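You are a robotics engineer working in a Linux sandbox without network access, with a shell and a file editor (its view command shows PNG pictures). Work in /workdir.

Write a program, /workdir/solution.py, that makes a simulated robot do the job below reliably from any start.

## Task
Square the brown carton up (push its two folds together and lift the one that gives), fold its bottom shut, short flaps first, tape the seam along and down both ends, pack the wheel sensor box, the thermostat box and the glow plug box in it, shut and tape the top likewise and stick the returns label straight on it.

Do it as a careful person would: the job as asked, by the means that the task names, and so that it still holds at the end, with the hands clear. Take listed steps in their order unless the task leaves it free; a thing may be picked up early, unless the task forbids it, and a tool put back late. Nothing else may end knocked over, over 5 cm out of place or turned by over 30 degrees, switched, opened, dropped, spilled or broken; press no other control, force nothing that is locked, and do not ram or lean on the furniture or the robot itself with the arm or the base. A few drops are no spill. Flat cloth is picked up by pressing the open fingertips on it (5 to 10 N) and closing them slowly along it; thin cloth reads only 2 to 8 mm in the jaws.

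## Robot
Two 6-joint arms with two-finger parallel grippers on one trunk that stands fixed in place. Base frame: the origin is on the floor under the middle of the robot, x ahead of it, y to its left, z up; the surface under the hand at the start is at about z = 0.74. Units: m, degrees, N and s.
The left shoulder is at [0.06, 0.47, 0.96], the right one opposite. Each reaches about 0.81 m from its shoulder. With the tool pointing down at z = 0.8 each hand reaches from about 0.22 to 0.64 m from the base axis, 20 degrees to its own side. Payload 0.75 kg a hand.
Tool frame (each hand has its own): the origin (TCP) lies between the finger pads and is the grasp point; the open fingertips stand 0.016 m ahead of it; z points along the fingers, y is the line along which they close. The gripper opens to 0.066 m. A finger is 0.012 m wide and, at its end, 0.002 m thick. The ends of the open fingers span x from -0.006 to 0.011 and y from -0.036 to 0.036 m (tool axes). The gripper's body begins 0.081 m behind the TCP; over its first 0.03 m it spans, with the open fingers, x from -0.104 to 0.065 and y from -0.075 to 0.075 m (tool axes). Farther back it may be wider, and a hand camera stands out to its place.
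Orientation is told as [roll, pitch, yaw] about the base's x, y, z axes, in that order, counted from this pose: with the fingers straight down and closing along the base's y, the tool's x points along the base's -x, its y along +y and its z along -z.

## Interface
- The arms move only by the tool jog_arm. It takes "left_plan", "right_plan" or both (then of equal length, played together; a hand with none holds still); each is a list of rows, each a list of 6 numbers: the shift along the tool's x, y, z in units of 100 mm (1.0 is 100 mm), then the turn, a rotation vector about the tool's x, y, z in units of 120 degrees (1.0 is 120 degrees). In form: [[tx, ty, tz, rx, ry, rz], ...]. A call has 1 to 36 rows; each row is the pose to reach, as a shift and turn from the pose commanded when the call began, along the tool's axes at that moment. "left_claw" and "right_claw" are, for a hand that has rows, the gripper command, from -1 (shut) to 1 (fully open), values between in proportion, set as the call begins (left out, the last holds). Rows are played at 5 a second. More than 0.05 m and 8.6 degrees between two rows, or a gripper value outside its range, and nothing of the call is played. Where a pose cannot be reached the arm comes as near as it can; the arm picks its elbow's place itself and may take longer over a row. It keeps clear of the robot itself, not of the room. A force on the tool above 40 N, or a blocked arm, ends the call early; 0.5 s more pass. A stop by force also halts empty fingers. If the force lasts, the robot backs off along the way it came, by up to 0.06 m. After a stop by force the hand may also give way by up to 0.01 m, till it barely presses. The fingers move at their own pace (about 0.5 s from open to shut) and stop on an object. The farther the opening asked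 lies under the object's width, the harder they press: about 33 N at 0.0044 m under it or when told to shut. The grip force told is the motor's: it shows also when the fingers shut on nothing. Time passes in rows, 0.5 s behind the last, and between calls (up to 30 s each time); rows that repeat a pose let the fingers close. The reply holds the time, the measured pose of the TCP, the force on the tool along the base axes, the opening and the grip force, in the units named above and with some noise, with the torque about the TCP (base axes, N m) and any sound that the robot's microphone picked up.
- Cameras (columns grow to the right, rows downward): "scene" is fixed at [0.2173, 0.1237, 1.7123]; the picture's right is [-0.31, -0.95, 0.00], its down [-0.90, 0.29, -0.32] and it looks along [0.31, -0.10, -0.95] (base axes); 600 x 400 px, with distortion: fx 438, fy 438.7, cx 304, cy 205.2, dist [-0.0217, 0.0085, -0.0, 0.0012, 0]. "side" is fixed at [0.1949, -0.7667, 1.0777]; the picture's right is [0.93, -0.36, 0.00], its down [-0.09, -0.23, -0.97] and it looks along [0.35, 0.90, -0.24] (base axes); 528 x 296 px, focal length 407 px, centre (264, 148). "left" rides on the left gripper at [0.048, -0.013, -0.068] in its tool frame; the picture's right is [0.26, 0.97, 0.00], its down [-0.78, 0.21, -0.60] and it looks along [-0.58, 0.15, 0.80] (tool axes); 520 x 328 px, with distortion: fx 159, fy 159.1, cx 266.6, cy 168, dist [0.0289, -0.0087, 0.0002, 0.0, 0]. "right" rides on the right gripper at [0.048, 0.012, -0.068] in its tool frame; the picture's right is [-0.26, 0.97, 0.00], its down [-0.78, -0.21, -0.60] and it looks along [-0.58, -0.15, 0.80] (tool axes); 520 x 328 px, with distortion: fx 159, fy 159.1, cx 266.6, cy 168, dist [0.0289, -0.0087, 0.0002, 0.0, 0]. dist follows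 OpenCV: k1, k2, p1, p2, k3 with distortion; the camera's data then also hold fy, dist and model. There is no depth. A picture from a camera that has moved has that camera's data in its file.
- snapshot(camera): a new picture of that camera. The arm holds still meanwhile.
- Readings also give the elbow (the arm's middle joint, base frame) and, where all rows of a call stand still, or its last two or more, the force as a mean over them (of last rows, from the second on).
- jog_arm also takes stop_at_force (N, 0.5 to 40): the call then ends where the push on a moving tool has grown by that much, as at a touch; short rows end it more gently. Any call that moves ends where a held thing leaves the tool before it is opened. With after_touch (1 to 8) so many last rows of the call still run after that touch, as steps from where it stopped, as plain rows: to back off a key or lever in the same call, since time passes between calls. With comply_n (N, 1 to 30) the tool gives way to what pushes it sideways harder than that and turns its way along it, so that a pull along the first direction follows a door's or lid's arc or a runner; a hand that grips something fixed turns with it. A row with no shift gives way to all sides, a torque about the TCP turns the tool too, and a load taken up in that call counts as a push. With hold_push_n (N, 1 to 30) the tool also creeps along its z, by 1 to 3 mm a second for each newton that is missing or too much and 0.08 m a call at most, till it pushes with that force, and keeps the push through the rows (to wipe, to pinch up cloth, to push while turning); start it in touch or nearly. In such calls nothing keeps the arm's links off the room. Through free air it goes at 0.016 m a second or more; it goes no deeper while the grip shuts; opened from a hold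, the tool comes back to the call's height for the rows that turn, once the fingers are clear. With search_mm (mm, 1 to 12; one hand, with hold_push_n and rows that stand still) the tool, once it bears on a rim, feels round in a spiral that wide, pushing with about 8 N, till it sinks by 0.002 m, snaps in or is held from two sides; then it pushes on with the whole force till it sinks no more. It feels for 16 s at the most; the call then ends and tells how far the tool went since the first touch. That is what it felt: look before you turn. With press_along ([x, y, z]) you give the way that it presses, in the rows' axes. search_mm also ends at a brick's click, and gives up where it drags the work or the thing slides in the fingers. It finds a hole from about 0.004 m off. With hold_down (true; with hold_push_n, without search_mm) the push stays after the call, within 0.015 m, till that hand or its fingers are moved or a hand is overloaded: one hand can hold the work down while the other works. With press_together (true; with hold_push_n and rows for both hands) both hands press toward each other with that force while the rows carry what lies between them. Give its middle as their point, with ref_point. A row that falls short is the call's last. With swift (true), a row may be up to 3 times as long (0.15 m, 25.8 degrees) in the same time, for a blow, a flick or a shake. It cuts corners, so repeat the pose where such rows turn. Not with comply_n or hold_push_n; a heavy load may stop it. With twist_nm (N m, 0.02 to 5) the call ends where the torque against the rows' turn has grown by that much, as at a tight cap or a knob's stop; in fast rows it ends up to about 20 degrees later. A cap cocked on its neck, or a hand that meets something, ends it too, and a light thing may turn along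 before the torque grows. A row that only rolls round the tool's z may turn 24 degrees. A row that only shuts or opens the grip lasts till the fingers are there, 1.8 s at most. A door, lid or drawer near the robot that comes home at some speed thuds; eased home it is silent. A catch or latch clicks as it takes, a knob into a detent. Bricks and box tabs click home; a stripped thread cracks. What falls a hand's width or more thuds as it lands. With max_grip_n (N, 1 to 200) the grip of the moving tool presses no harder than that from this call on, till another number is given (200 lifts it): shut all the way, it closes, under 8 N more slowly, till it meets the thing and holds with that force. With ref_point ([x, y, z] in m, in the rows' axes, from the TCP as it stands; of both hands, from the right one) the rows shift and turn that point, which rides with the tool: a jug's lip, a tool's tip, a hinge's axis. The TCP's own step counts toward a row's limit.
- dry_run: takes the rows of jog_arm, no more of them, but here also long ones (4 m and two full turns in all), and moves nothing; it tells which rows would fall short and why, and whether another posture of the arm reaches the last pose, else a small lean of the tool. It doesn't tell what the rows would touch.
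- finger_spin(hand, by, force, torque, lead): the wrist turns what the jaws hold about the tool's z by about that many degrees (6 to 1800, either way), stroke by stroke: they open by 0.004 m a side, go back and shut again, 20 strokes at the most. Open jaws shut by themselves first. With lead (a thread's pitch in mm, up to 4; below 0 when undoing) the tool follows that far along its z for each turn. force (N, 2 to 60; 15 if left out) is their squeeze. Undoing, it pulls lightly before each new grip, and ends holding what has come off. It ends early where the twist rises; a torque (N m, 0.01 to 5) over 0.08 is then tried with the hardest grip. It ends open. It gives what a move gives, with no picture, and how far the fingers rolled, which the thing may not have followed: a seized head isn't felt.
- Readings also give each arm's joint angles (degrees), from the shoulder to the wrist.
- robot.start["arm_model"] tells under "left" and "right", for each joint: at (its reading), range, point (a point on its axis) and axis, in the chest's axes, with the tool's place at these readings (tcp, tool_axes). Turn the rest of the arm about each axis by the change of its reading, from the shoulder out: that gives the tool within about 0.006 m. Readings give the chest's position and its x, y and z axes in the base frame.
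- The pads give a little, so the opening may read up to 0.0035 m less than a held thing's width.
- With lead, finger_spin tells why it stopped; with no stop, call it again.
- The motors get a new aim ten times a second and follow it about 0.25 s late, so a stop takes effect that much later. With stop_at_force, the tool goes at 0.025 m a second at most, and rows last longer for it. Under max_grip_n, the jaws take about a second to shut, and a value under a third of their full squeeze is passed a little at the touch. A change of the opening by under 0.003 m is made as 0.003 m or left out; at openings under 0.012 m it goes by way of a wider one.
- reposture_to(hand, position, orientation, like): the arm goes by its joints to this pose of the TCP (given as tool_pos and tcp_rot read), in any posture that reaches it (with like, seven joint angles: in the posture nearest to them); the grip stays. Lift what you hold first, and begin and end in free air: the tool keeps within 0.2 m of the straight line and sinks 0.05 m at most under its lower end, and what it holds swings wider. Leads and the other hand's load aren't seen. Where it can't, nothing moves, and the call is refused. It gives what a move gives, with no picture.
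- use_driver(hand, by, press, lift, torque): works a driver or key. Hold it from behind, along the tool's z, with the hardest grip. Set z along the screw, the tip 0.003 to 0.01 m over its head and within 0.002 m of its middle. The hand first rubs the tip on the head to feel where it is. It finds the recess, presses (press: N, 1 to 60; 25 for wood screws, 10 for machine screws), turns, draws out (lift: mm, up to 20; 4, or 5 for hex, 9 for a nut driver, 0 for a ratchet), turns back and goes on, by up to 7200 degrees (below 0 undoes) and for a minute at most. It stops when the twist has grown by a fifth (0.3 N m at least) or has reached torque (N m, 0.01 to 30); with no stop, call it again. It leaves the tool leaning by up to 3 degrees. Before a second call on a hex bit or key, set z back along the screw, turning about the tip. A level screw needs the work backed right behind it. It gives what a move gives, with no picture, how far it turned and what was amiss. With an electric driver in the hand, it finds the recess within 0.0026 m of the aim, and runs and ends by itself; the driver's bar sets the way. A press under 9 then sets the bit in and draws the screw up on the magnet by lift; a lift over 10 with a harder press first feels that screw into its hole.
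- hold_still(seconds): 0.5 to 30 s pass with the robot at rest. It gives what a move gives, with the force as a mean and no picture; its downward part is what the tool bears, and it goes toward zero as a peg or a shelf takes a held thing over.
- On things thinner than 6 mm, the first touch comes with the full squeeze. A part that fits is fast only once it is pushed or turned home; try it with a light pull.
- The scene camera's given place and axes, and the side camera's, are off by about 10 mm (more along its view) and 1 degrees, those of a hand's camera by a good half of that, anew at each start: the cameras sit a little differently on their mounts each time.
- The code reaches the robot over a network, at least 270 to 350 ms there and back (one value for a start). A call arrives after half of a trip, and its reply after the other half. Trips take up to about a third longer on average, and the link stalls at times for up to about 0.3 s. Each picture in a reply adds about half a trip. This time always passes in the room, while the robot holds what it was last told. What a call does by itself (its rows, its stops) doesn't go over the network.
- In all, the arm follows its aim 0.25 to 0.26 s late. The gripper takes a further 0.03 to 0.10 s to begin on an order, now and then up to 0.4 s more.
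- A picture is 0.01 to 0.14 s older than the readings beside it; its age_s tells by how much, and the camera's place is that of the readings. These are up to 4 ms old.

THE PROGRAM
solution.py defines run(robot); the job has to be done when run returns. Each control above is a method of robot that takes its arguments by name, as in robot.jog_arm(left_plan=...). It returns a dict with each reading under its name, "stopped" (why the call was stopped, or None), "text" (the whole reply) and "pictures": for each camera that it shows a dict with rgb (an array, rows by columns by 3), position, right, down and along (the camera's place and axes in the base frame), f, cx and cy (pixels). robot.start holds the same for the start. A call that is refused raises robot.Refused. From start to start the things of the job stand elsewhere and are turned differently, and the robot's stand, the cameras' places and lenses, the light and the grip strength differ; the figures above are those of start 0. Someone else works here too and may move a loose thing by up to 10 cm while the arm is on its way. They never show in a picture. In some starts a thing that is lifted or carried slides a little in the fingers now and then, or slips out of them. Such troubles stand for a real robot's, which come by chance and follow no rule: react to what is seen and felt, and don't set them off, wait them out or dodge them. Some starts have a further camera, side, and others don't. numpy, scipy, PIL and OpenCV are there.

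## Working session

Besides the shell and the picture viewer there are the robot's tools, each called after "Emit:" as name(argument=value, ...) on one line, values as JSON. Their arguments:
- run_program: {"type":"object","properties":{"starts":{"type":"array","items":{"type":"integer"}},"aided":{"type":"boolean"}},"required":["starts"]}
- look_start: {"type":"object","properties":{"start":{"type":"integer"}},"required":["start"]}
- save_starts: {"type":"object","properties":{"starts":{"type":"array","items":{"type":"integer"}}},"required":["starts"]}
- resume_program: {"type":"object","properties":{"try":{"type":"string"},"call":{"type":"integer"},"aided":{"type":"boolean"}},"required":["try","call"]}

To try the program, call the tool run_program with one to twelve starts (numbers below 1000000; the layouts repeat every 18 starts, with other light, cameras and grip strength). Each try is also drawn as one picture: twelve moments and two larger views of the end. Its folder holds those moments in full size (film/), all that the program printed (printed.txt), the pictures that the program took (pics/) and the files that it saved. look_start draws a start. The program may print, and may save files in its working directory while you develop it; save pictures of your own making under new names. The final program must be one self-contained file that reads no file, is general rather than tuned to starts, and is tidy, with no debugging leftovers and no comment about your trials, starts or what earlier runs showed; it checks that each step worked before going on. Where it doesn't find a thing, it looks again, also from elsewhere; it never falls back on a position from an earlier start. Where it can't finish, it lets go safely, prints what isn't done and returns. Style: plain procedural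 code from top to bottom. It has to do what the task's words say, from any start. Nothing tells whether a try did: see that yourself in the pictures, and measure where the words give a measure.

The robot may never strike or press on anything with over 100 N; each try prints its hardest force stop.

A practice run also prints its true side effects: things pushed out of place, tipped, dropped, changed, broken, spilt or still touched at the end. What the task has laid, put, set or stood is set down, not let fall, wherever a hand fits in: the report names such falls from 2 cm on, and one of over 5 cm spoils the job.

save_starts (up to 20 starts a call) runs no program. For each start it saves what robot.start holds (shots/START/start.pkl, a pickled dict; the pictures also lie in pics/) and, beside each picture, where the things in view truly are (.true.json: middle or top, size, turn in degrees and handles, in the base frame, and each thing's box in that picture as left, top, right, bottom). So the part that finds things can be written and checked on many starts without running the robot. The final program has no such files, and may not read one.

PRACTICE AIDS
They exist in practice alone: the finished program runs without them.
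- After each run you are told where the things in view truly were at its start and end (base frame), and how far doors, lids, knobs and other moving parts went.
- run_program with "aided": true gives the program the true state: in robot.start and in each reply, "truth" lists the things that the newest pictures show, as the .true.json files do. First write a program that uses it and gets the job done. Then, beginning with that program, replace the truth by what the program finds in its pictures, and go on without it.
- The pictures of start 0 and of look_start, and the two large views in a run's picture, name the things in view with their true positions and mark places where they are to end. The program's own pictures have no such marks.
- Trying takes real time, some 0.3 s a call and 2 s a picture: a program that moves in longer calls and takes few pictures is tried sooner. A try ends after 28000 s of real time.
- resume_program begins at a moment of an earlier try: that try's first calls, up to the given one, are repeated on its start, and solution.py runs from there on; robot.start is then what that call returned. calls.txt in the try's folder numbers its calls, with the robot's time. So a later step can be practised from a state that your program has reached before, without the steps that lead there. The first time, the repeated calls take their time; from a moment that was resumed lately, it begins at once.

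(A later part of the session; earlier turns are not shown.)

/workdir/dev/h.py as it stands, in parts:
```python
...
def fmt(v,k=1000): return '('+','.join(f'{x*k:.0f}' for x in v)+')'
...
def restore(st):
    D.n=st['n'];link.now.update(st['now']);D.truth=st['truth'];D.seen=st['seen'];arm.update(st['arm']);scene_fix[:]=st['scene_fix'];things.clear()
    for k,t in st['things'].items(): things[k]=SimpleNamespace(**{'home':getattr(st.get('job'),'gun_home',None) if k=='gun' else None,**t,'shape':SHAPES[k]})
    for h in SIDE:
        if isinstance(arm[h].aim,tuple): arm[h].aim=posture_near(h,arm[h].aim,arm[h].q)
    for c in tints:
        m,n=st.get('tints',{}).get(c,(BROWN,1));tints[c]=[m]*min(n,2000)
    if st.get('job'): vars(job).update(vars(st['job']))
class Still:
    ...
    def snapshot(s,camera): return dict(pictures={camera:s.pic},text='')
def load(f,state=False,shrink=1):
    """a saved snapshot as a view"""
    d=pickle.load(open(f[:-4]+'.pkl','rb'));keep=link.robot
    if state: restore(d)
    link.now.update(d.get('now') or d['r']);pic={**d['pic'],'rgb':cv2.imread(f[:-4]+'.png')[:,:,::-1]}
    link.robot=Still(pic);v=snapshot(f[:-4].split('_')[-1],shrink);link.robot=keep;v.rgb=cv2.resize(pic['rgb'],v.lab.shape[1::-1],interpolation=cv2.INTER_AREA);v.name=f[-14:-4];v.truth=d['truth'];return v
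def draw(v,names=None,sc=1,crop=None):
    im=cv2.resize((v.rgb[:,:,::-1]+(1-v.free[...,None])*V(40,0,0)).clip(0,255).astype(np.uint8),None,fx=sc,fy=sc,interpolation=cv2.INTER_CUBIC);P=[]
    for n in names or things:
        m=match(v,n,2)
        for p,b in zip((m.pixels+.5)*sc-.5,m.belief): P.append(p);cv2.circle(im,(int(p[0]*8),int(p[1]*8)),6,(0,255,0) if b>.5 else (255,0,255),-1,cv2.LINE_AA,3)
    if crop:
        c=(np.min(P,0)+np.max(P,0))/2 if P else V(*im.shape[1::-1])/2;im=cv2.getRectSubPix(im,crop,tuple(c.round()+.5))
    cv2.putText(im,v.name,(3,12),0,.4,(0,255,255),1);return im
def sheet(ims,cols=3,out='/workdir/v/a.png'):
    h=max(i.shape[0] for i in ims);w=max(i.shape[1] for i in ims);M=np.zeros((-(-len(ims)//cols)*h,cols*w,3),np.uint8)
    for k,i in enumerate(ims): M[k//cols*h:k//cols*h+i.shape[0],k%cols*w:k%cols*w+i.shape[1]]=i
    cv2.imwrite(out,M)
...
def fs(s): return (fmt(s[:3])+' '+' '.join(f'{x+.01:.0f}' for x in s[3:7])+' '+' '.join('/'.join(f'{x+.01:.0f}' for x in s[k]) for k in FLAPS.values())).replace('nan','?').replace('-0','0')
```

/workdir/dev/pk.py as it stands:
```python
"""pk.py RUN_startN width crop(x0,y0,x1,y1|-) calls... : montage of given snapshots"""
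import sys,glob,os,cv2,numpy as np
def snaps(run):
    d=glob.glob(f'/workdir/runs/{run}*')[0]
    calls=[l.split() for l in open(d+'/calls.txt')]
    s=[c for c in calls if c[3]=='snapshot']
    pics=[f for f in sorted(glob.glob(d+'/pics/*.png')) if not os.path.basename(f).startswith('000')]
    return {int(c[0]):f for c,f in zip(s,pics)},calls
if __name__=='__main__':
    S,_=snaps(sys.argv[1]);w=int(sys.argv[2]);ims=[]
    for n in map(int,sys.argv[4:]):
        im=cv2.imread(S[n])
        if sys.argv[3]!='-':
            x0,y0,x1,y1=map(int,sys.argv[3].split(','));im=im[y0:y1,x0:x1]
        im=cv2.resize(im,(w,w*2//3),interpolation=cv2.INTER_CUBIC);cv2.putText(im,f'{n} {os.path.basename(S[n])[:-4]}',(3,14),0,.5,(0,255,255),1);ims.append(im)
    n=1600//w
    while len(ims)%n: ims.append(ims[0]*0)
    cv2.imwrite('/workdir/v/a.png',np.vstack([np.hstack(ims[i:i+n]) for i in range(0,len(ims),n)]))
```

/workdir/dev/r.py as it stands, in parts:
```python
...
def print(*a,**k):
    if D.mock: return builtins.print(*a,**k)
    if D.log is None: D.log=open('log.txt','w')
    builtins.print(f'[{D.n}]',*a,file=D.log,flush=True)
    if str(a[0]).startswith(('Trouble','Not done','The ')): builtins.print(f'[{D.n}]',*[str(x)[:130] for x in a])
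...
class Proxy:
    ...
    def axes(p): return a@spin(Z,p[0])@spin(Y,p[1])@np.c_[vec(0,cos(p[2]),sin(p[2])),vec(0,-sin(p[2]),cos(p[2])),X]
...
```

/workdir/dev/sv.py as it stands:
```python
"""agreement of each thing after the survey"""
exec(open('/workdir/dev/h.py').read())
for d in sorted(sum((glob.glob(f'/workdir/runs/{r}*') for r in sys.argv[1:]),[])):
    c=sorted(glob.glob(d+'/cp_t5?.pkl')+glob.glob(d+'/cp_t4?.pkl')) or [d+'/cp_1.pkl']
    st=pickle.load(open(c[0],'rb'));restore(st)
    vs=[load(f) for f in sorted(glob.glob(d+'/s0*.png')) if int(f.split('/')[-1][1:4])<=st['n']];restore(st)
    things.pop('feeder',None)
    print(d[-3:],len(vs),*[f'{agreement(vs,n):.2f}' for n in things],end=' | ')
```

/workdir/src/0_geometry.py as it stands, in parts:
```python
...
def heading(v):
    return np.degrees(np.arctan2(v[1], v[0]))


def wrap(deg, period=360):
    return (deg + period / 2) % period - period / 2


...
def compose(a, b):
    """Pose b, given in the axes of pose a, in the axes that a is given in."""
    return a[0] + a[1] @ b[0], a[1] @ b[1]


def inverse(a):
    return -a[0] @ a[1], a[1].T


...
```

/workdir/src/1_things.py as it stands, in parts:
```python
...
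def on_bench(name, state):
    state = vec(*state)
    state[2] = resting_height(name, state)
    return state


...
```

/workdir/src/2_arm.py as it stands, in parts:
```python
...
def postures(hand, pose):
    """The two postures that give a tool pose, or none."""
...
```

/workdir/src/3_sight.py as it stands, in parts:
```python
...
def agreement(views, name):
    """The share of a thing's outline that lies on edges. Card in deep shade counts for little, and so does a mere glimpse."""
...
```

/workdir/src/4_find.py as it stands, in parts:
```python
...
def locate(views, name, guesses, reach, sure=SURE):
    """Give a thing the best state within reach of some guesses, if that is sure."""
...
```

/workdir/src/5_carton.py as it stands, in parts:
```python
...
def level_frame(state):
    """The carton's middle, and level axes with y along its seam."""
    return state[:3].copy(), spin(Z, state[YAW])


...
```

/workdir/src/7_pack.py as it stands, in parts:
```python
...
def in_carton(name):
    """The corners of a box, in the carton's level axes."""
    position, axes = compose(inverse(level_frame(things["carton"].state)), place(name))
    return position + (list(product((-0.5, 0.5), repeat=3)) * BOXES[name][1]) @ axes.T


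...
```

Emit:
run_program(starts=[537,546,551,552], aided=true)

```text
start 537: the program ran to its end; ended at 128 s after 51 calls; force stops 0; side effects: none; picture: runs/170_start537/film.png
truly, at the start (base frame, m): wheel sensor box middle [0.404, 0.362, 0.758], turned 173.0 degrees; brown carton inside top [0.435, 0.065, 0.828], turned -90.0 degrees; thermostat box middle [0.462, 0.237, 0.76], turned 87.0 degrees; glow plug box middle [0.627, 0.277, 0.754], turned -83.0 degrees; returns label middle [0.405, -0.33, 0.815], turned -90.0 degrees; brown carton left bottom flap middle [0.39, 0.1, 0.749], turned to 0.0 degrees (shut 90.0, open 0.0); brown carton back bottom flap middle [0.386, -0.105, 0.752], turned to 0.0 degrees (shut 90.0, open 0.0); brown carton front bottom flap middle [0.386, 0.065, 0.742], turned to 0.0 degrees (shut 90.0, open 0.0); brown carton left wall middle [0.48, 0.1, 0.749], turned to 2.0 degrees (shut 90.0, open 0.0); brown carton back wall middle [0.48, -0.105, 0.752], turned to 178.0 degrees (shut 90.0, open 0.0); brown carton left top flap middle [0.57, 0.1, 0.749], turned to 0.0 degrees (shut 90.0, open 0.0); brown carton back top flap middle [0.574, -0.105, 0.752], turned to 0.0 degrees (shut 90.0, open 0.0); brown carton front top flap middle [0.574, 0.065, 0.742], turned to 0.0 degrees (shut 90.0, open 0.0); brown carton right top flap middle [0.57, -0.14, 0.745], turned to -0.0 degrees (shut 90.0, open 0.0); label feeder middle [0.431, -0.33, 0.777], turned -90.0 degrees
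truly, at the end (base frame, m): brown carton middle [0.48, 0.065, 0.742], turned -90.0 degrees; wheel sensor box middle [0.404, 0.362, 0.758], turned 173.0 degrees; brown carton inside top [0.435, 0.065, 0.828], turned -90.0 degrees; thermostat box middle [0.462, 0.237, 0.76], turned 87.0 degrees; glow plug box middle [0.627, 0.277, 0.754], turned -83.0 degrees; returns label middle [0.405, -0.33, 0.815], turned -90.0 degrees; label feeder middle [0.431, -0.33, 0.777], turned -90.0 degrees; brown carton right bottom flap middle [0.39, -0.14, 0.745], turned to -0.0 degrees (shut 90.0, open 0.0)
truly, parts that move: brown carton left bottom flap turns from 90 (shut) to 0 (open) degrees: 0 at the start, 0 to 0 on the way, 0 at the end; brown carton back bottom flap turns from 90 (shut) to 0 (open) degrees: 0 at the start, 0 to 0 on the way, 0 at the end; brown carton front bottom flap turns from 90 (shut) to 0 (open) degrees: 0 at the start, 0 to 0 on the way, 0 at the end; brown carton left wall turns from 90 (shut) to 0 (open) degrees: 2 at the start, 2 to 2 on the way, 2 at the end; brown carton back wall turns from 90 (shut) to 0 (open) degrees: 178 at the start, 178 to 178 on the way, 178 at the end; brown carton left top flap turns from 90 (shut) to 0 (open) degrees: 0 at the start, 0 to 0 on the way, 0 at the end; brown carton back top flap turns from 90 (shut) to 0 (open) degrees: 0 at the start, 0 to 0 on the way, 0 at the end; brown carton front top flap turns from 90 (shut) to 0 (open) degrees: 0 at the start, 0 to 0 on the way, 0 at the end
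[51] The carton is packed, taped and labelled.

start 546: the program ran to its end; ended at 127 s after 51 calls; force stops 0; side effects: none; picture: runs/170_start546/film.png
truly, at the start (base frame, m): brown carton middle [0.431, 0.033, 0.742], turned -82.0 degrees; wheel sensor box middle [0.364, 0.289, 0.758], turned 73.0 degrees; brown carton inside top [0.387, 0.027, 0.828], turned -82.0 degrees; thermostat box middle [0.494, 0.258, 0.76], turned -63.0 degrees; glow plug box middle [0.68, 0.249, 0.754], turned 13.0 degrees; returns label middle [0.43, -0.346, 0.815], turned -77.0 degrees; brown carton back bottom flap middle [0.361, -0.148, 0.752], turned to 0.0 degrees (shut 90.0, open 0.0); brown carton back wall middle [0.454, -0.136, 0.752], turned to 178.0 degrees (shut 90.0, open 0.0); brown carton front bottom flap middle [0.339, 0.02, 0.742], turned to 0.0 degrees (shut 90.0, open 0.0); brown carton left bottom flap middle [0.338, 0.055, 0.749], turned to 0.0 degrees (shut 90.0, open 0.0); brown carton left wall middle [0.427, 0.067, 0.749], turned to 2.0 degrees (shut 90.0, open 0.0); brown carton back top flap middle [0.547, -0.123, 0.752], turned to 0.0 degrees (shut 90.0, open 0.0); brown carton left top flap middle [0.516, 0.08, 0.749], turned to 0.0 degrees (shut 90.0, open 0.0); brown carton front top flap middle [0.524, 0.045, 0.742], turned to 0.0 degrees (shut 90.0, open 0.0); label feeder middle [0.455, -0.34, 0.777], turned -77.0 degrees; carton leaflet middle [0.745, -0.025, 0.873], turned -96.0 degrees
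truly, at the end (base frame, m): brown carton middle [0.431, 0.033, 0.742], turned -82.0 degrees; wheel sensor box middle [0.364, 0.289, 0.758], turned 73.0 degrees; brown carton inside top [0.387, 0.027, 0.828], turned -82.0 degrees; thermostat box middle [0.494, 0.258, 0.76], turned -63.0 degrees; glow plug box middle [0.68, 0.249, 0.754], turned 13.0 degrees; returns label middle [0.43, -0.346, 0.815], turned -77.0 degrees; label feeder middle [0.455, -0.34, 0.777], turned -77.0 degrees; brown carton right bottom flap middle [0.37, -0.183, 0.745], turned to -0.0 degrees (shut 90.0, open 0.0); brown carton back bottom flap middle [0.361, -0.148, 0.752], turned to 0.0 degrees (shut 90.0, open 0.0); red tape gun middle [0.623, -0.428, 0.769], turned -94.0 degrees
truly, parts that move: brown carton back bottom flap turns from 90 (shut) to 0 (open) degrees: 0 at the start, 0 to 0 on the way, 0 at the end; brown carton back wall turns from 90 (shut) to 0 (open) degrees: 178 at the start, 178 to 178 on the way, 178 at the end; brown carton front bottom flap turns from 90 (shut) to 0 (open) degrees: 0 at the start, 0 to 0 on the way, 0 at the end; brown carton left bottom flap turns from 90 (shut) to 0 (open) degrees: 0 at the start, 0 to 0 on the way, 0 at the end; brown carton left wall turns from 90 (shut) to 0 (open) degrees: 2 at the start, 2 to 2 on the way, 2 at the end; brown carton back top flap turns from 90 (shut) to 0 (open) degrees: 0 at the start, 0 to 0 on the way, 0 at the end; brown carton left top flap turns from 90 (shut) to 0 (open) degrees: 0 at the start, 0 to 0 on the way, 0 at the end; brown carton front top flap turns from 90 (shut) to 0 (open) degrees: 0 at the start, 0 to 0 on the way, 0 at the end
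[51] The carton is packed, taped and labelled.

start 551: the program ran to its end; ended at 126 s after 51 calls; force stops 0; side effects: none; picture: runs/170_start551/film.png
truly, at the start (base frame, m): brown carton middle [0.383, 0.058, 0.742], turned -67.0 degrees; wheel sensor box middle [0.275, 0.307, 0.758], turned -81.0 degrees; brown carton inside top [0.342, 0.041, 0.828], turned -67.0 degrees; thermostat box middle [0.401, 0.259, 0.76], turned -73.0 degrees; glow plug box middle [0.406, 0.43, 0.754], turned 145.0 degrees; returns label middle [0.309, -0.347, 0.815], turned -80.0 degrees; brown carton back bottom flap middle [0.362, -0.135, 0.752], turned to 0.0 degrees (shut 90.0, open 0.0); brown carton back wall middle [0.449, -0.099, 0.752], turned to 178.0 degrees (shut 90.0, open 0.0); brown carton front bottom flap middle [0.296, 0.022, 0.742], turned to 0.0 degrees (shut 90.0, open 0.0); brown carton left bottom flap middle [0.286, 0.056, 0.749], turned to 0.0 degrees (shut 90.0, open 0.0); brown carton left wall middle [0.369, 0.09, 0.749], turned to 2.0 degrees (shut 90.0, open 0.0); brown carton back top flap middle [0.535, -0.062, 0.752], turned to 0.0 degrees (shut 90.0, open 0.0); brown carton left top flap middle [0.452, 0.125, 0.749], turned to 0.0 degrees (shut 90.0, open 0.0); brown carton front top flap middle [0.469, 0.094, 0.742], turned to 0.0 degrees (shut 90.0, open 0.0); label feeder middle [0.335, -0.343, 0.777], turned -80.0 degrees; carton leaflet middle [0.732, 0.059, 0.873], turned -97.0 degrees
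truly, at the end (base frame, m): brown carton middle [0.383, 0.058, 0.742], turned -67.0 degrees; wheel sensor box middle [0.275, 0.307, 0.758], turned -81.0 degrees; brown carton inside top [0.342, 0.041, 0.828], turned -67.0 degrees; thermostat box middle [0.401, 0.259, 0.76], turned -73.0 degrees; glow plug box middle [0.406, 0.43, 0.754], turned 145.0 degrees; returns label middle [0.309, -0.347, 0.815], turned -80.0 degrees; label feeder middle [0.335, -0.343, 0.777], turned -80.0 degrees; red tape gun middle [0.5, -0.415, 0.769], turned -94.0 degrees; brown carton right bottom flap middle [0.379, -0.166, 0.745], turned to -0.0 degrees (shut 90.0, open 0.0); brown carton back bottom flap middle [0.362, -0.135, 0.752], turned to 0.0 degrees (shut 90.0, open 0.0)
truly, parts that move: brown carton back bottom flap turns from 90 (shut) to 0 (open) degrees: 0 at the start, 0 to 0 on the way, 0 at the end; brown carton back wall turns from 90 (shut) to 0 (open) degrees: 178 at the start, 178 to 178 on the way, 178 at the end; brown carton front bottom flap turns from 90 (shut) to 0 (open) degrees: 0 at the start, 0 to 0 on the way, 0 at the end; brown carton left bottom flap turns from 90 (shut) to 0 (open) degrees: 0 at the start, 0 to 0 on the way, 0 at the end; brown carton left wall turns from 90 (shut) to 0 (open) degrees: 2 at the start, 2 to 2 on the way, 2 at the end; brown carton back top flap turns from 90 (shut) to 0 (open) degrees: 0 at the start, 0 to 0 on the way, 0 at the end; brown carton left top flap turns from 90 (shut) to 0 (open) degrees: 0 at the start, 0 to 0 on the way, 0 at the end; brown carton front top flap turns from 90 (shut) to 0 (open) degrees: 0 at the start, 0 to 0 on the way, 0 at the end
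[51] The carton is packed, taped and labelled.

start 552: the program ran to its end; ended at 122 s after 51 calls; force stops 0; side effects: none; picture: runs/170_start552/film.png
truly, at the start (base frame, m): brown carton middle [0.48, 0.065, 0.742], turned -90.0 degrees; wheel sensor box middle [0.428, 0.38, 0.758], turned -163.0 degrees; brown carton inside top [0.435, 0.065, 0.828], turned -90.0 degrees; thermostat box middle [0.455, 0.254, 0.76], turned 81.0 degrees; glow plug box middle [0.575, 0.259, 0.754], turned -76.0 degrees; returns label middle [0.405, -0.33, 0.815], turned -90.0 degrees; brown carton back bottom flap middle [0.386, -0.105, 0.752], turned to 0.0 degrees (shut 90.0, open 0.0); brown carton front bottom flap middle [0.386, 0.065, 0.742], turned to 0.0 degrees (shut 90.0, open 0.0); brown carton back wall middle [0.48, -0.105, 0.752], turned to 178.0 degrees (shut 90.0, open 0.0); brown carton left bottom flap middle [0.39, 0.1, 0.749], turned to 0.0 degrees (shut 90.0, open 0.0); brown carton left wall middle [0.48, 0.1, 0.749], turned to 2.0 degrees (shut 90.0, open 0.0); brown carton back top flap middle [0.574, -0.105, 0.752], turned to 0.0 degrees (shut 90.0, open 0.0); brown carton right top flap middle [0.57, -0.14, 0.745], turned to -0.0 degrees (shut 90.0, open 0.0); brown carton front top flap middle [0.574, 0.065, 0.742], turned to 0.0 degrees (shut 90.0, open 0.0); brown carton left top flap middle [0.57, 0.1, 0.749], turned to 0.0 degrees (shut 90.0, open 0.0); label feeder middle [0.431, -0.33, 0.777], turned -90.0 degrees
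truly, at the end (base frame, m): brown carton middle [0.48, 0.065, 0.742], turned -90.0 degrees; wheel sensor box middle [0.428, 0.38, 0.758], turned -163.0 degrees; brown carton inside top [0.435, 0.065, 0.828], turned -90.0 degrees; thermostat box middle [0.455, 0.254, 0.76], turned 81.0 degrees; glow plug box middle [0.575, 0.259, 0.754], turned -76.0 degrees; returns label middle [0.405, -0.33, 0.815], turned -90.0 degrees; label feeder middle [0.431, -0.33, 0.777], turned -90.0 degrees; brown carton right bottom flap middle [0.39, -0.14, 0.745], turned to -0.0 degrees (shut 90.0, open 0.0); red tape gun middle [0.626, -0.404, 0.769], turned -98.0 degrees
truly, parts that move: brown carton back bottom flap turns from 90 (shut) to 0 (open) degrees: 0 at the start, 0 to 0 on the way, 0 at the end; brown carton front bottom flap turns from 90 (shut) to 0 (open) degrees: 0 at the start, 0 to 0 on the way, 0 at the end; brown carton back wall turns from 90 (shut) to 0 (open) degrees: 178 at the start, 178 to 178 on the way, 178 at the end; brown carton left bottom flap turns from 90 (shut) to 0 (open) degrees: 0 at the start, 0 to 0 on the way, 0 at the end; brown carton left wall turns from 90 (shut) to 0 (open) degrees: 2 at the start, 2 to 2 on the way, 2 at the end; brown carton back top flap turns from 90 (shut) to 0 (open) degrees: 0 at the start, 0 to 0 on the way, 0 at the end; brown carton right top flap turns from 90 (shut) to 0 (open) degrees: -0 at the start, -0 to -0 on the way, -0 at the end; brown carton front top flap turns from 90 (shut) to 0 (open) degrees: 0 at the start, 0 to 0 on the way, 0 at the end
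[51] The carton is packed, taped and labelled.
```

```bash
cd /workdir && python3 dev/sv.py 170; echo; python3 - <<'E'
import sys,cv2,numpy as np;sys.path.insert(0,'/workdir/dev')
from pk import snaps
rows=[]
for s in (546,551):
    S,_=snaps(f'163_start{s}');sc=[n for n in sorted(S) if 'scene' in S[n]][:2];print(sc)
    a,b=(cv2.imread(S[n]) for n in sc);rows.append(np.hstack([a,b,cv2.absdiff(a,b)]))
cv2.imwrite('/workdir/v/a.png',cv2.resize(np.vstack(rows),None,fx=.85,fy=.85,interpolation=cv2.INTER_AREA))
S,_=snaps('163_start552');print(' '.join(f"{n}{f.split('_')[-1][0]}" for n,f in S.items() if 230<n<560))
E
```

```text
537 19 0.90 0.74 0.74 0.92 0.85 0.81 0.85 | 546 19 0.91 0.84 0.83 0.94 0.86 0.93 0.82 | 551 19 0.90 0.79 0.83 0.92 0.78 0.84 0.86 | 552 19 0.91 0.84 0.77 0.90 0.88 0.91 0.86 | 
[3, 53]
[3, 53]
234s 235l 236r 243s 244l 245r 250s 251l 252r 259s 260l 261r 262s 264s 267s 268l 270s 271l 274s 275l 280s 281l 282l 289s 290l 291s 292s 296s 297l 304s 305l 306l 312s 313l 314s 315s 317s 318l 327s 328l 337s 338l 341s 342l 347s 348l 349l 356s 357l 358s 365s 366l 367r 374s 375l 376r 382s 383l 394s 395l 405s 406l 416s 417l 419s 425s 426l 427r 434s 435l 436r 441s 442l 454s 455l 466s 467l 477s 478l 480s 486s 487l 488r 495s 496l 497r 502s 503l 515s 516l 527s 528l 538s 539l 541s 547s 548l 549r 556s 557l 558r
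```

View /workdir/v/a.png

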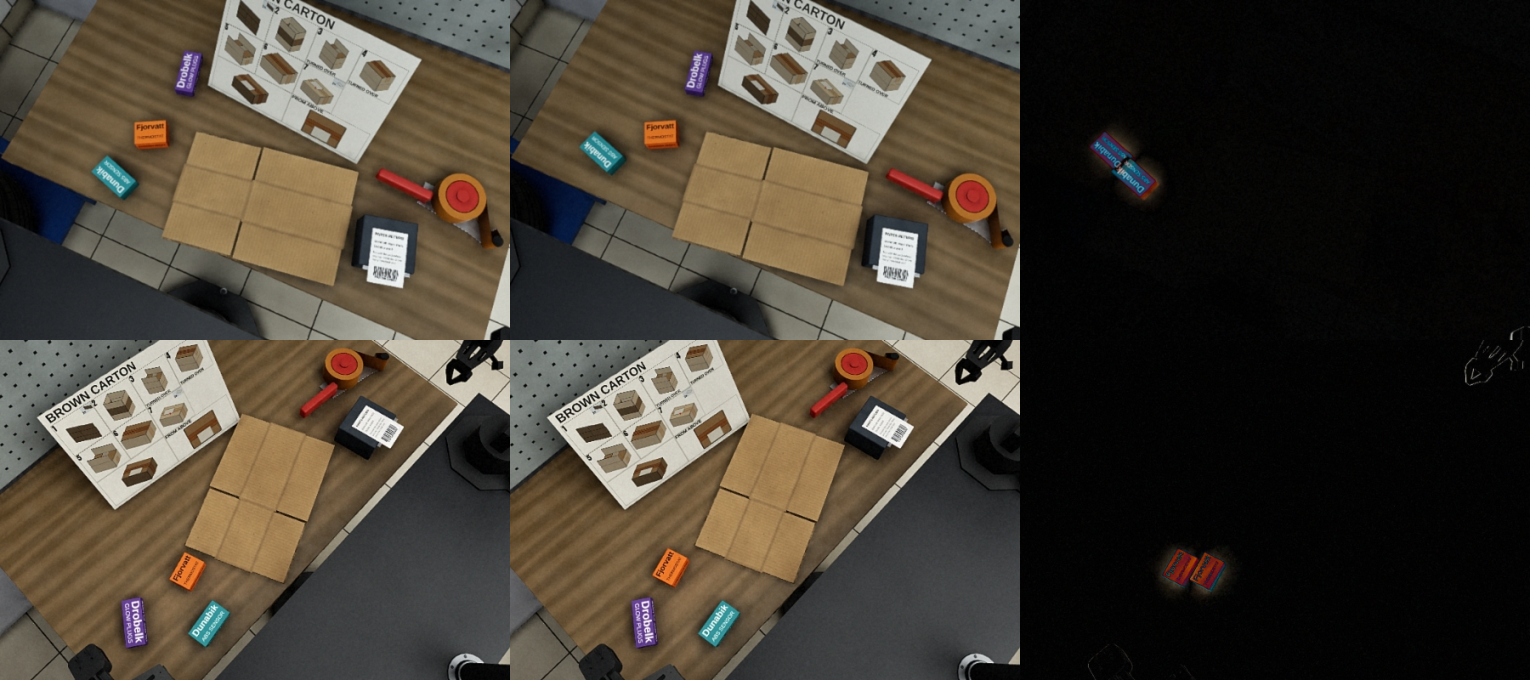

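```bash
cd /workdir && python3 dev/pk.py 163_start552 400 60,20,460,300 282 290 297 306 313 318 328 338 349 357 383 395 406 417 478 539
```

```text
(no output)
```

View /workdir/v/a.png

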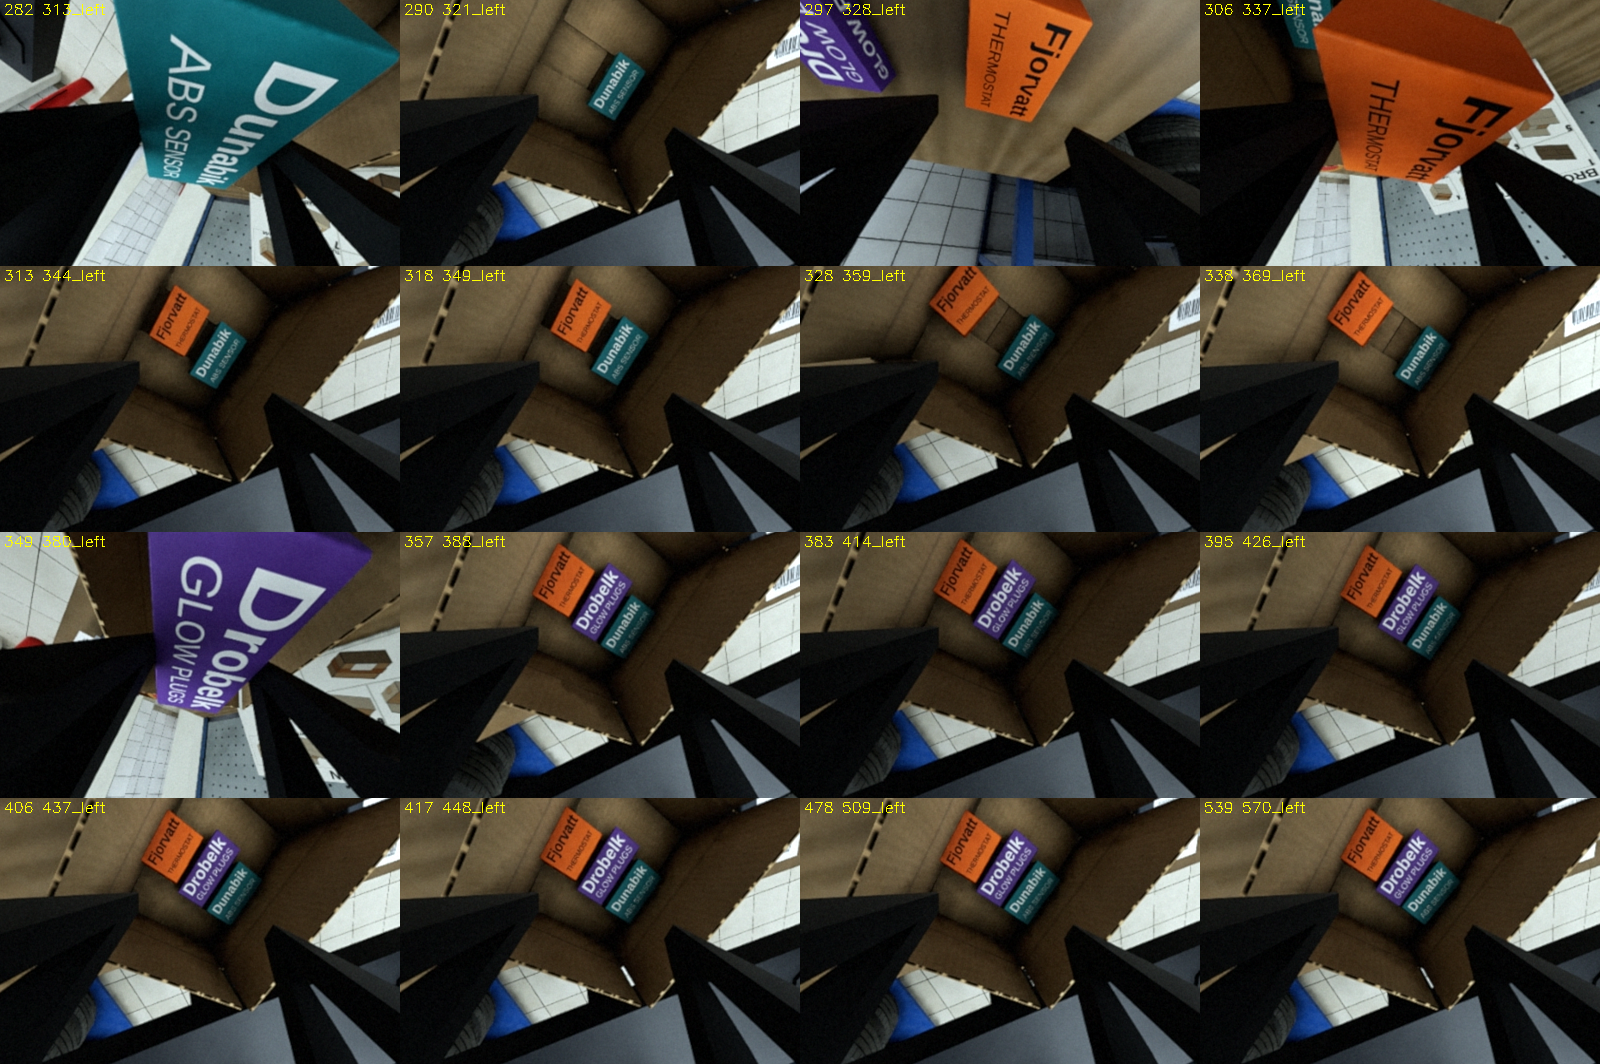

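```bash
cd /workdir && for d in runs/126_* runs/141_* runs/154_*; do echo -n "${d:5} "; grep "inside (" $d/log.txt | python3 -c "
import sys,re
o=[]
for l in sys.stdin:
    m=re.findall(r'\((-?\d+),(-?\d+)\)/(?:\((-?\d+),(-?\d+),(-?\d+)\))?',l)
    o.append(' '.join(f'{a[1]}/{a[3]}' for a in (m[:1] if len(m)<3 else m)))
print(' | '.join(o))"; done
```

```text
126_start303 6/6 | 6/7 | 6/7 | 0/1 | 0/1 | 0/0 | 0/0 5/5 -0/1
126_start308 5/6 | 6/6 | 6/6 | 1/0 | -0/-1 0/-2 -1/-1
126_start311 6/9 | 5/8 | 5/8 | -2/0 | -3/1 | -3/1 -2/3 -3/1
126_start312 5/5 | 4/5 | 2/5 | -5/-3 | -7/-3 -5/-1 -1/3 | 3/8 -5/-1 -2/3
126_start313 6/7 | 7/7 | 7/7 | -0/0 | -0/-0 2/3 2/2
126_start314 3/3 | 2/4 | 3/4 | -4/-4 | -4/-4 1/2 0/-0
126_start315 7/7 | 7/6 | 7/6 | 3/1 | 3/1 2/0 2/0
126_start316 5/4 | 3/2 | 2/2 | 1/0 | 1/0 | 2/-0 2/-0 -1/-3
126_start317 2/2 | 1/2 | 1/2 | 0/1 | -1/0 | -1/-1 | -4/-1 0/4 5/9
126_start318 8/9 | 8/9 | 7/9 | 1/2 | 1/2 | 1/2 | 2/2 6/8 0/0
126_start319 5/8 | 6/7 | 6/7 | 2/3 | 2/3 | 2/3 4/6 0/1
126_start320 9/8 | 7/8 | 7/8 | 0/1 | 0/2 | 1/1 -3/-4 2/2
141_start512 5/3 | 4/2 | 3/2 | -3/-4 | -4/-5 | -4/-5 -2/-4 1/0 | -5/-6 -2/-4 2/0
141_start518 6/7 | 6/7 | 7/7 | 2/2 | 1/3 | 1/2 5/5 -1/-1 | 2/2 5/6 -0/0
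141_start520 7/6 | 6/6 | 5/6 | -5/-3 | -6/-4 -3/-2 -0/2 | -6/-4 -2/-2 -0/2
141_start600 6/5 | 10/6 | 11/6 | 4/-0 | 3/-1 | 2/-1 -1/-3 1/-2 | -1/-1 -3/-2 -2/-2
141_start601 8/8 | 8/8 | 8/8 | 4/5 | 4/5 | 4/5 -2/-1 1/2 | 4/5 -1/-1 1/2
141_start602 6/5 | 7/5 | 8/5 | 5/1 | 6/1 | 5/0 2/-2 1/-3 | 5/0 2/-2 1/-3
141_start603 7/6 | 7/5 | 7/5 | 3/2 | 1/-0 5/4 -2/-3 | 1/-0 5/4 -2/-3
141_start604 10/11 | 10/9 | 10/9 | 6/5 | 4/3 -4/-5 -3/-3 | 3/3 -5/-5 -3/-3
154_start293 4/4 | 4/4 | 4/4 | 0/0 | -1/-0 | -1/-1 2/4 1/1 | -1/-1 3/4 1/1
154_start294 4/4 | 5/4 | 5/4 | 1/1 | 0/0 | 1/1 -2/-4 1/1 | 0/-0 -2/-3 1/1
154_start303 8/8 | 8/9 | 7/9 | -1/-0 | -1/-0 | -1/-0 | -1/-0 4/4 3/4 | -3/-0 3/5 2/4
154_start518 5/6 | 7/7 | 6/7 | -1/1 | -1/0 | -0/-0 6/6 3/2 | -0/-1 6/7 3/3
154_start520 7/6 | 5/6 | 5/6 | -2/1 | -2/-0 | -1/0 | -1/0 -2/-3 1/3 | -0/0 -2/-2 2/2
154_start606 6/6 | 6/5 | 6/5 | 2/0 | -0/-1 -3/-4 -0/-1 | 0/-1 -2/-4 0/-1
154_start607 6/7 | 7/8 | 9/8 | 1/0 | 1/1 | 2/0 | 1/-0 8/6 2/1 | -0/-0 6/6 1/1
154_start608 7/6 | 7/6 | 7/6 | 1/2 | 2/1 | 2/1 7/6 -0/-1 | 2/1 6/6 -1/-1
154_start609 6/5 | 6/4 | 6/4 | 1/-1 | 0/-2 0/-4 -1/-4 | 0/-2 -0/-4 -1/-4
154_start610 2/3 | 3/4 | 4/4 | 1/-1 | -1/-1 5/7 1/1 | -1/-1 5/7 1/1
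```

```bash
cd /workdir && cat > dev/off.py <<'E'
"""views from the pictures of a self-contained run, with the calibration of an aided survey of the same start"""
exec(open('/workdir/dev/h.py').read())
import json
sys.path.insert(0,'/workdir/dev')
from pk import snaps
MOUNT={}
def calibrate(run):
    for h in SIDE: MOUNT[h]=load(sorted(glob.glob(f'/workdir/runs/{run}/s0*_{h}.png'))[0]).mount
    restore(pickle.load(open(f'/workdir/runs/{run}/cp_1.pkl','rb')))
def set_hand(h,f):
    j=json.load(open(f[:-4]+'.json'));R=Rotation.from_matrix(np.c_[j['right'],j['down'],j['along']]).as_matrix()
    p,R=compose((vec(*j['position']),R),inverse(MOUNT[h]));R=Rotation.from_matrix(R).as_matrix()
    q=max(postures(h,(p,R)),key=lambda q:q[4])
    link.now.update({h+'_tool_pos':p,h+'_tcp_rot':Rotation.from_matrix(R@DOWN).as_euler('xyz',degrees=True),h+'_joint angles':np.insert(q,2,0)})
def views_at(S,calls):
    cams=[S[n].split('_')[-1][:-4] for n in calls]
    for n,c in zip(calls,cams):
        if c in SIDE: set_hand(c,S[n])
    out=[]
    for n,c in zip(calls,cams):
        pic={**json.load(open(S[n][:-4]+'.json')),'rgb':cv2.imread(S[n])[:,:,::-1]};link.robot=Still(pic);v=snapshot(c);v.rgb=pic['rgb'];v.name=str(n);out.append(v)
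    return out
E
cat > /tmp/o1.py <<'E'
exec(open('/workdir/dev/off.py').read())
calibrate('170_start552');S,_=snaps('163_start552')
things['carton'].state[:]=on_bench('carton',[.433,-.05,0,0,360,39,88,90,90,90,90,0,0,0,0]);ims=[]
for n in (290,313,328,338,357,383,395,406,417):
    vs=views_at(S,[n-1,n]);locate(vs,'carton',[things['carton'].state.copy()],(.02,.02,5));middle,axes=level_frame(things['carton'].state);o=[]
    for name in list(BOXES)[:1 if n<300 else 2 if n<350 else 3]:
        x,y,_=middle+axes[:,0]*SLOTS[name]*.05
        locate(vs[1:],name,[vec(x,y,FLOOR+BOXES[name][1][2]/2,0,0,heading(axes[:,1]))],(.05,.05,30),.33)
        o.append(f"{fmt(in_carton(name).mean(0)[:2])} {wrap(things[name].state[YAW]-heading(axes[:,1]),180):.0f} {agreement(vs[1:],name):.2f}")
    print(n,fs(things['carton'].state),*o,sep=' | ')
    if n>330: ims.append(draw(vs[1],list(BOXES),3,(520,480)))
sheet(ims)
E
python3 /tmp/o1.py
```

```text
290 | (435,-49,792) 0 360 38 87 90/90/90/90 1/0/0/0 | (-35,8) 1 0.82
313 | (434,-50,792) 0 360 38 87 90/90/90/90 1/-1/-1/-1 | (-37,7) 1 0.82 | (36,-0) 2 0.77
328 | (447,-54,792) 0 360 35 89 90/90/90/90 0/0/0/-1 | (-56,9) 2 0.60 | (51,8) -8 0.70
338 | (453,-50,792) 0 360 34 88 90/90/90/90 1/1/0/-1 | (-57,9) 1 0.67 | (55,6) -4 0.79
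357 | (450,-50,792) 0 360 34 88 90/90/90/90 0/0/0/-1 | (-57,8) 0 0.67 | (57,6) -1 0.82 | (-2,-0) -0 0.85
383 | (432,-52,792) 0 360 39 89 90/90/90/90 1/1/0/-1 | (-58,9) 1 0.63 | (57,8) -1 0.82 | (-2,1) -0 0.85
395 | (428,-58,792) 0 360 39 88 90/90/90/90 2/0/0/-1 | (-56,8) 0 0.70 | (57,6) -1 0.80 | (-1,-1) -0 0.85
406 | (426,-69,792) 0 360 39 88 90/90/90/90 1/0/0/-2 | (-56,8) -0 0.73 | (57,6) -1 0.81 | (-1,-0) -1 0.85
417 | (424,-80,792) 0 360 39 88 90/90/90/90 1/-1/0/-2 | (-56,9) -1 0.72 | (57,6) -1 0.81 | (-1,-0) -1 0.85
```

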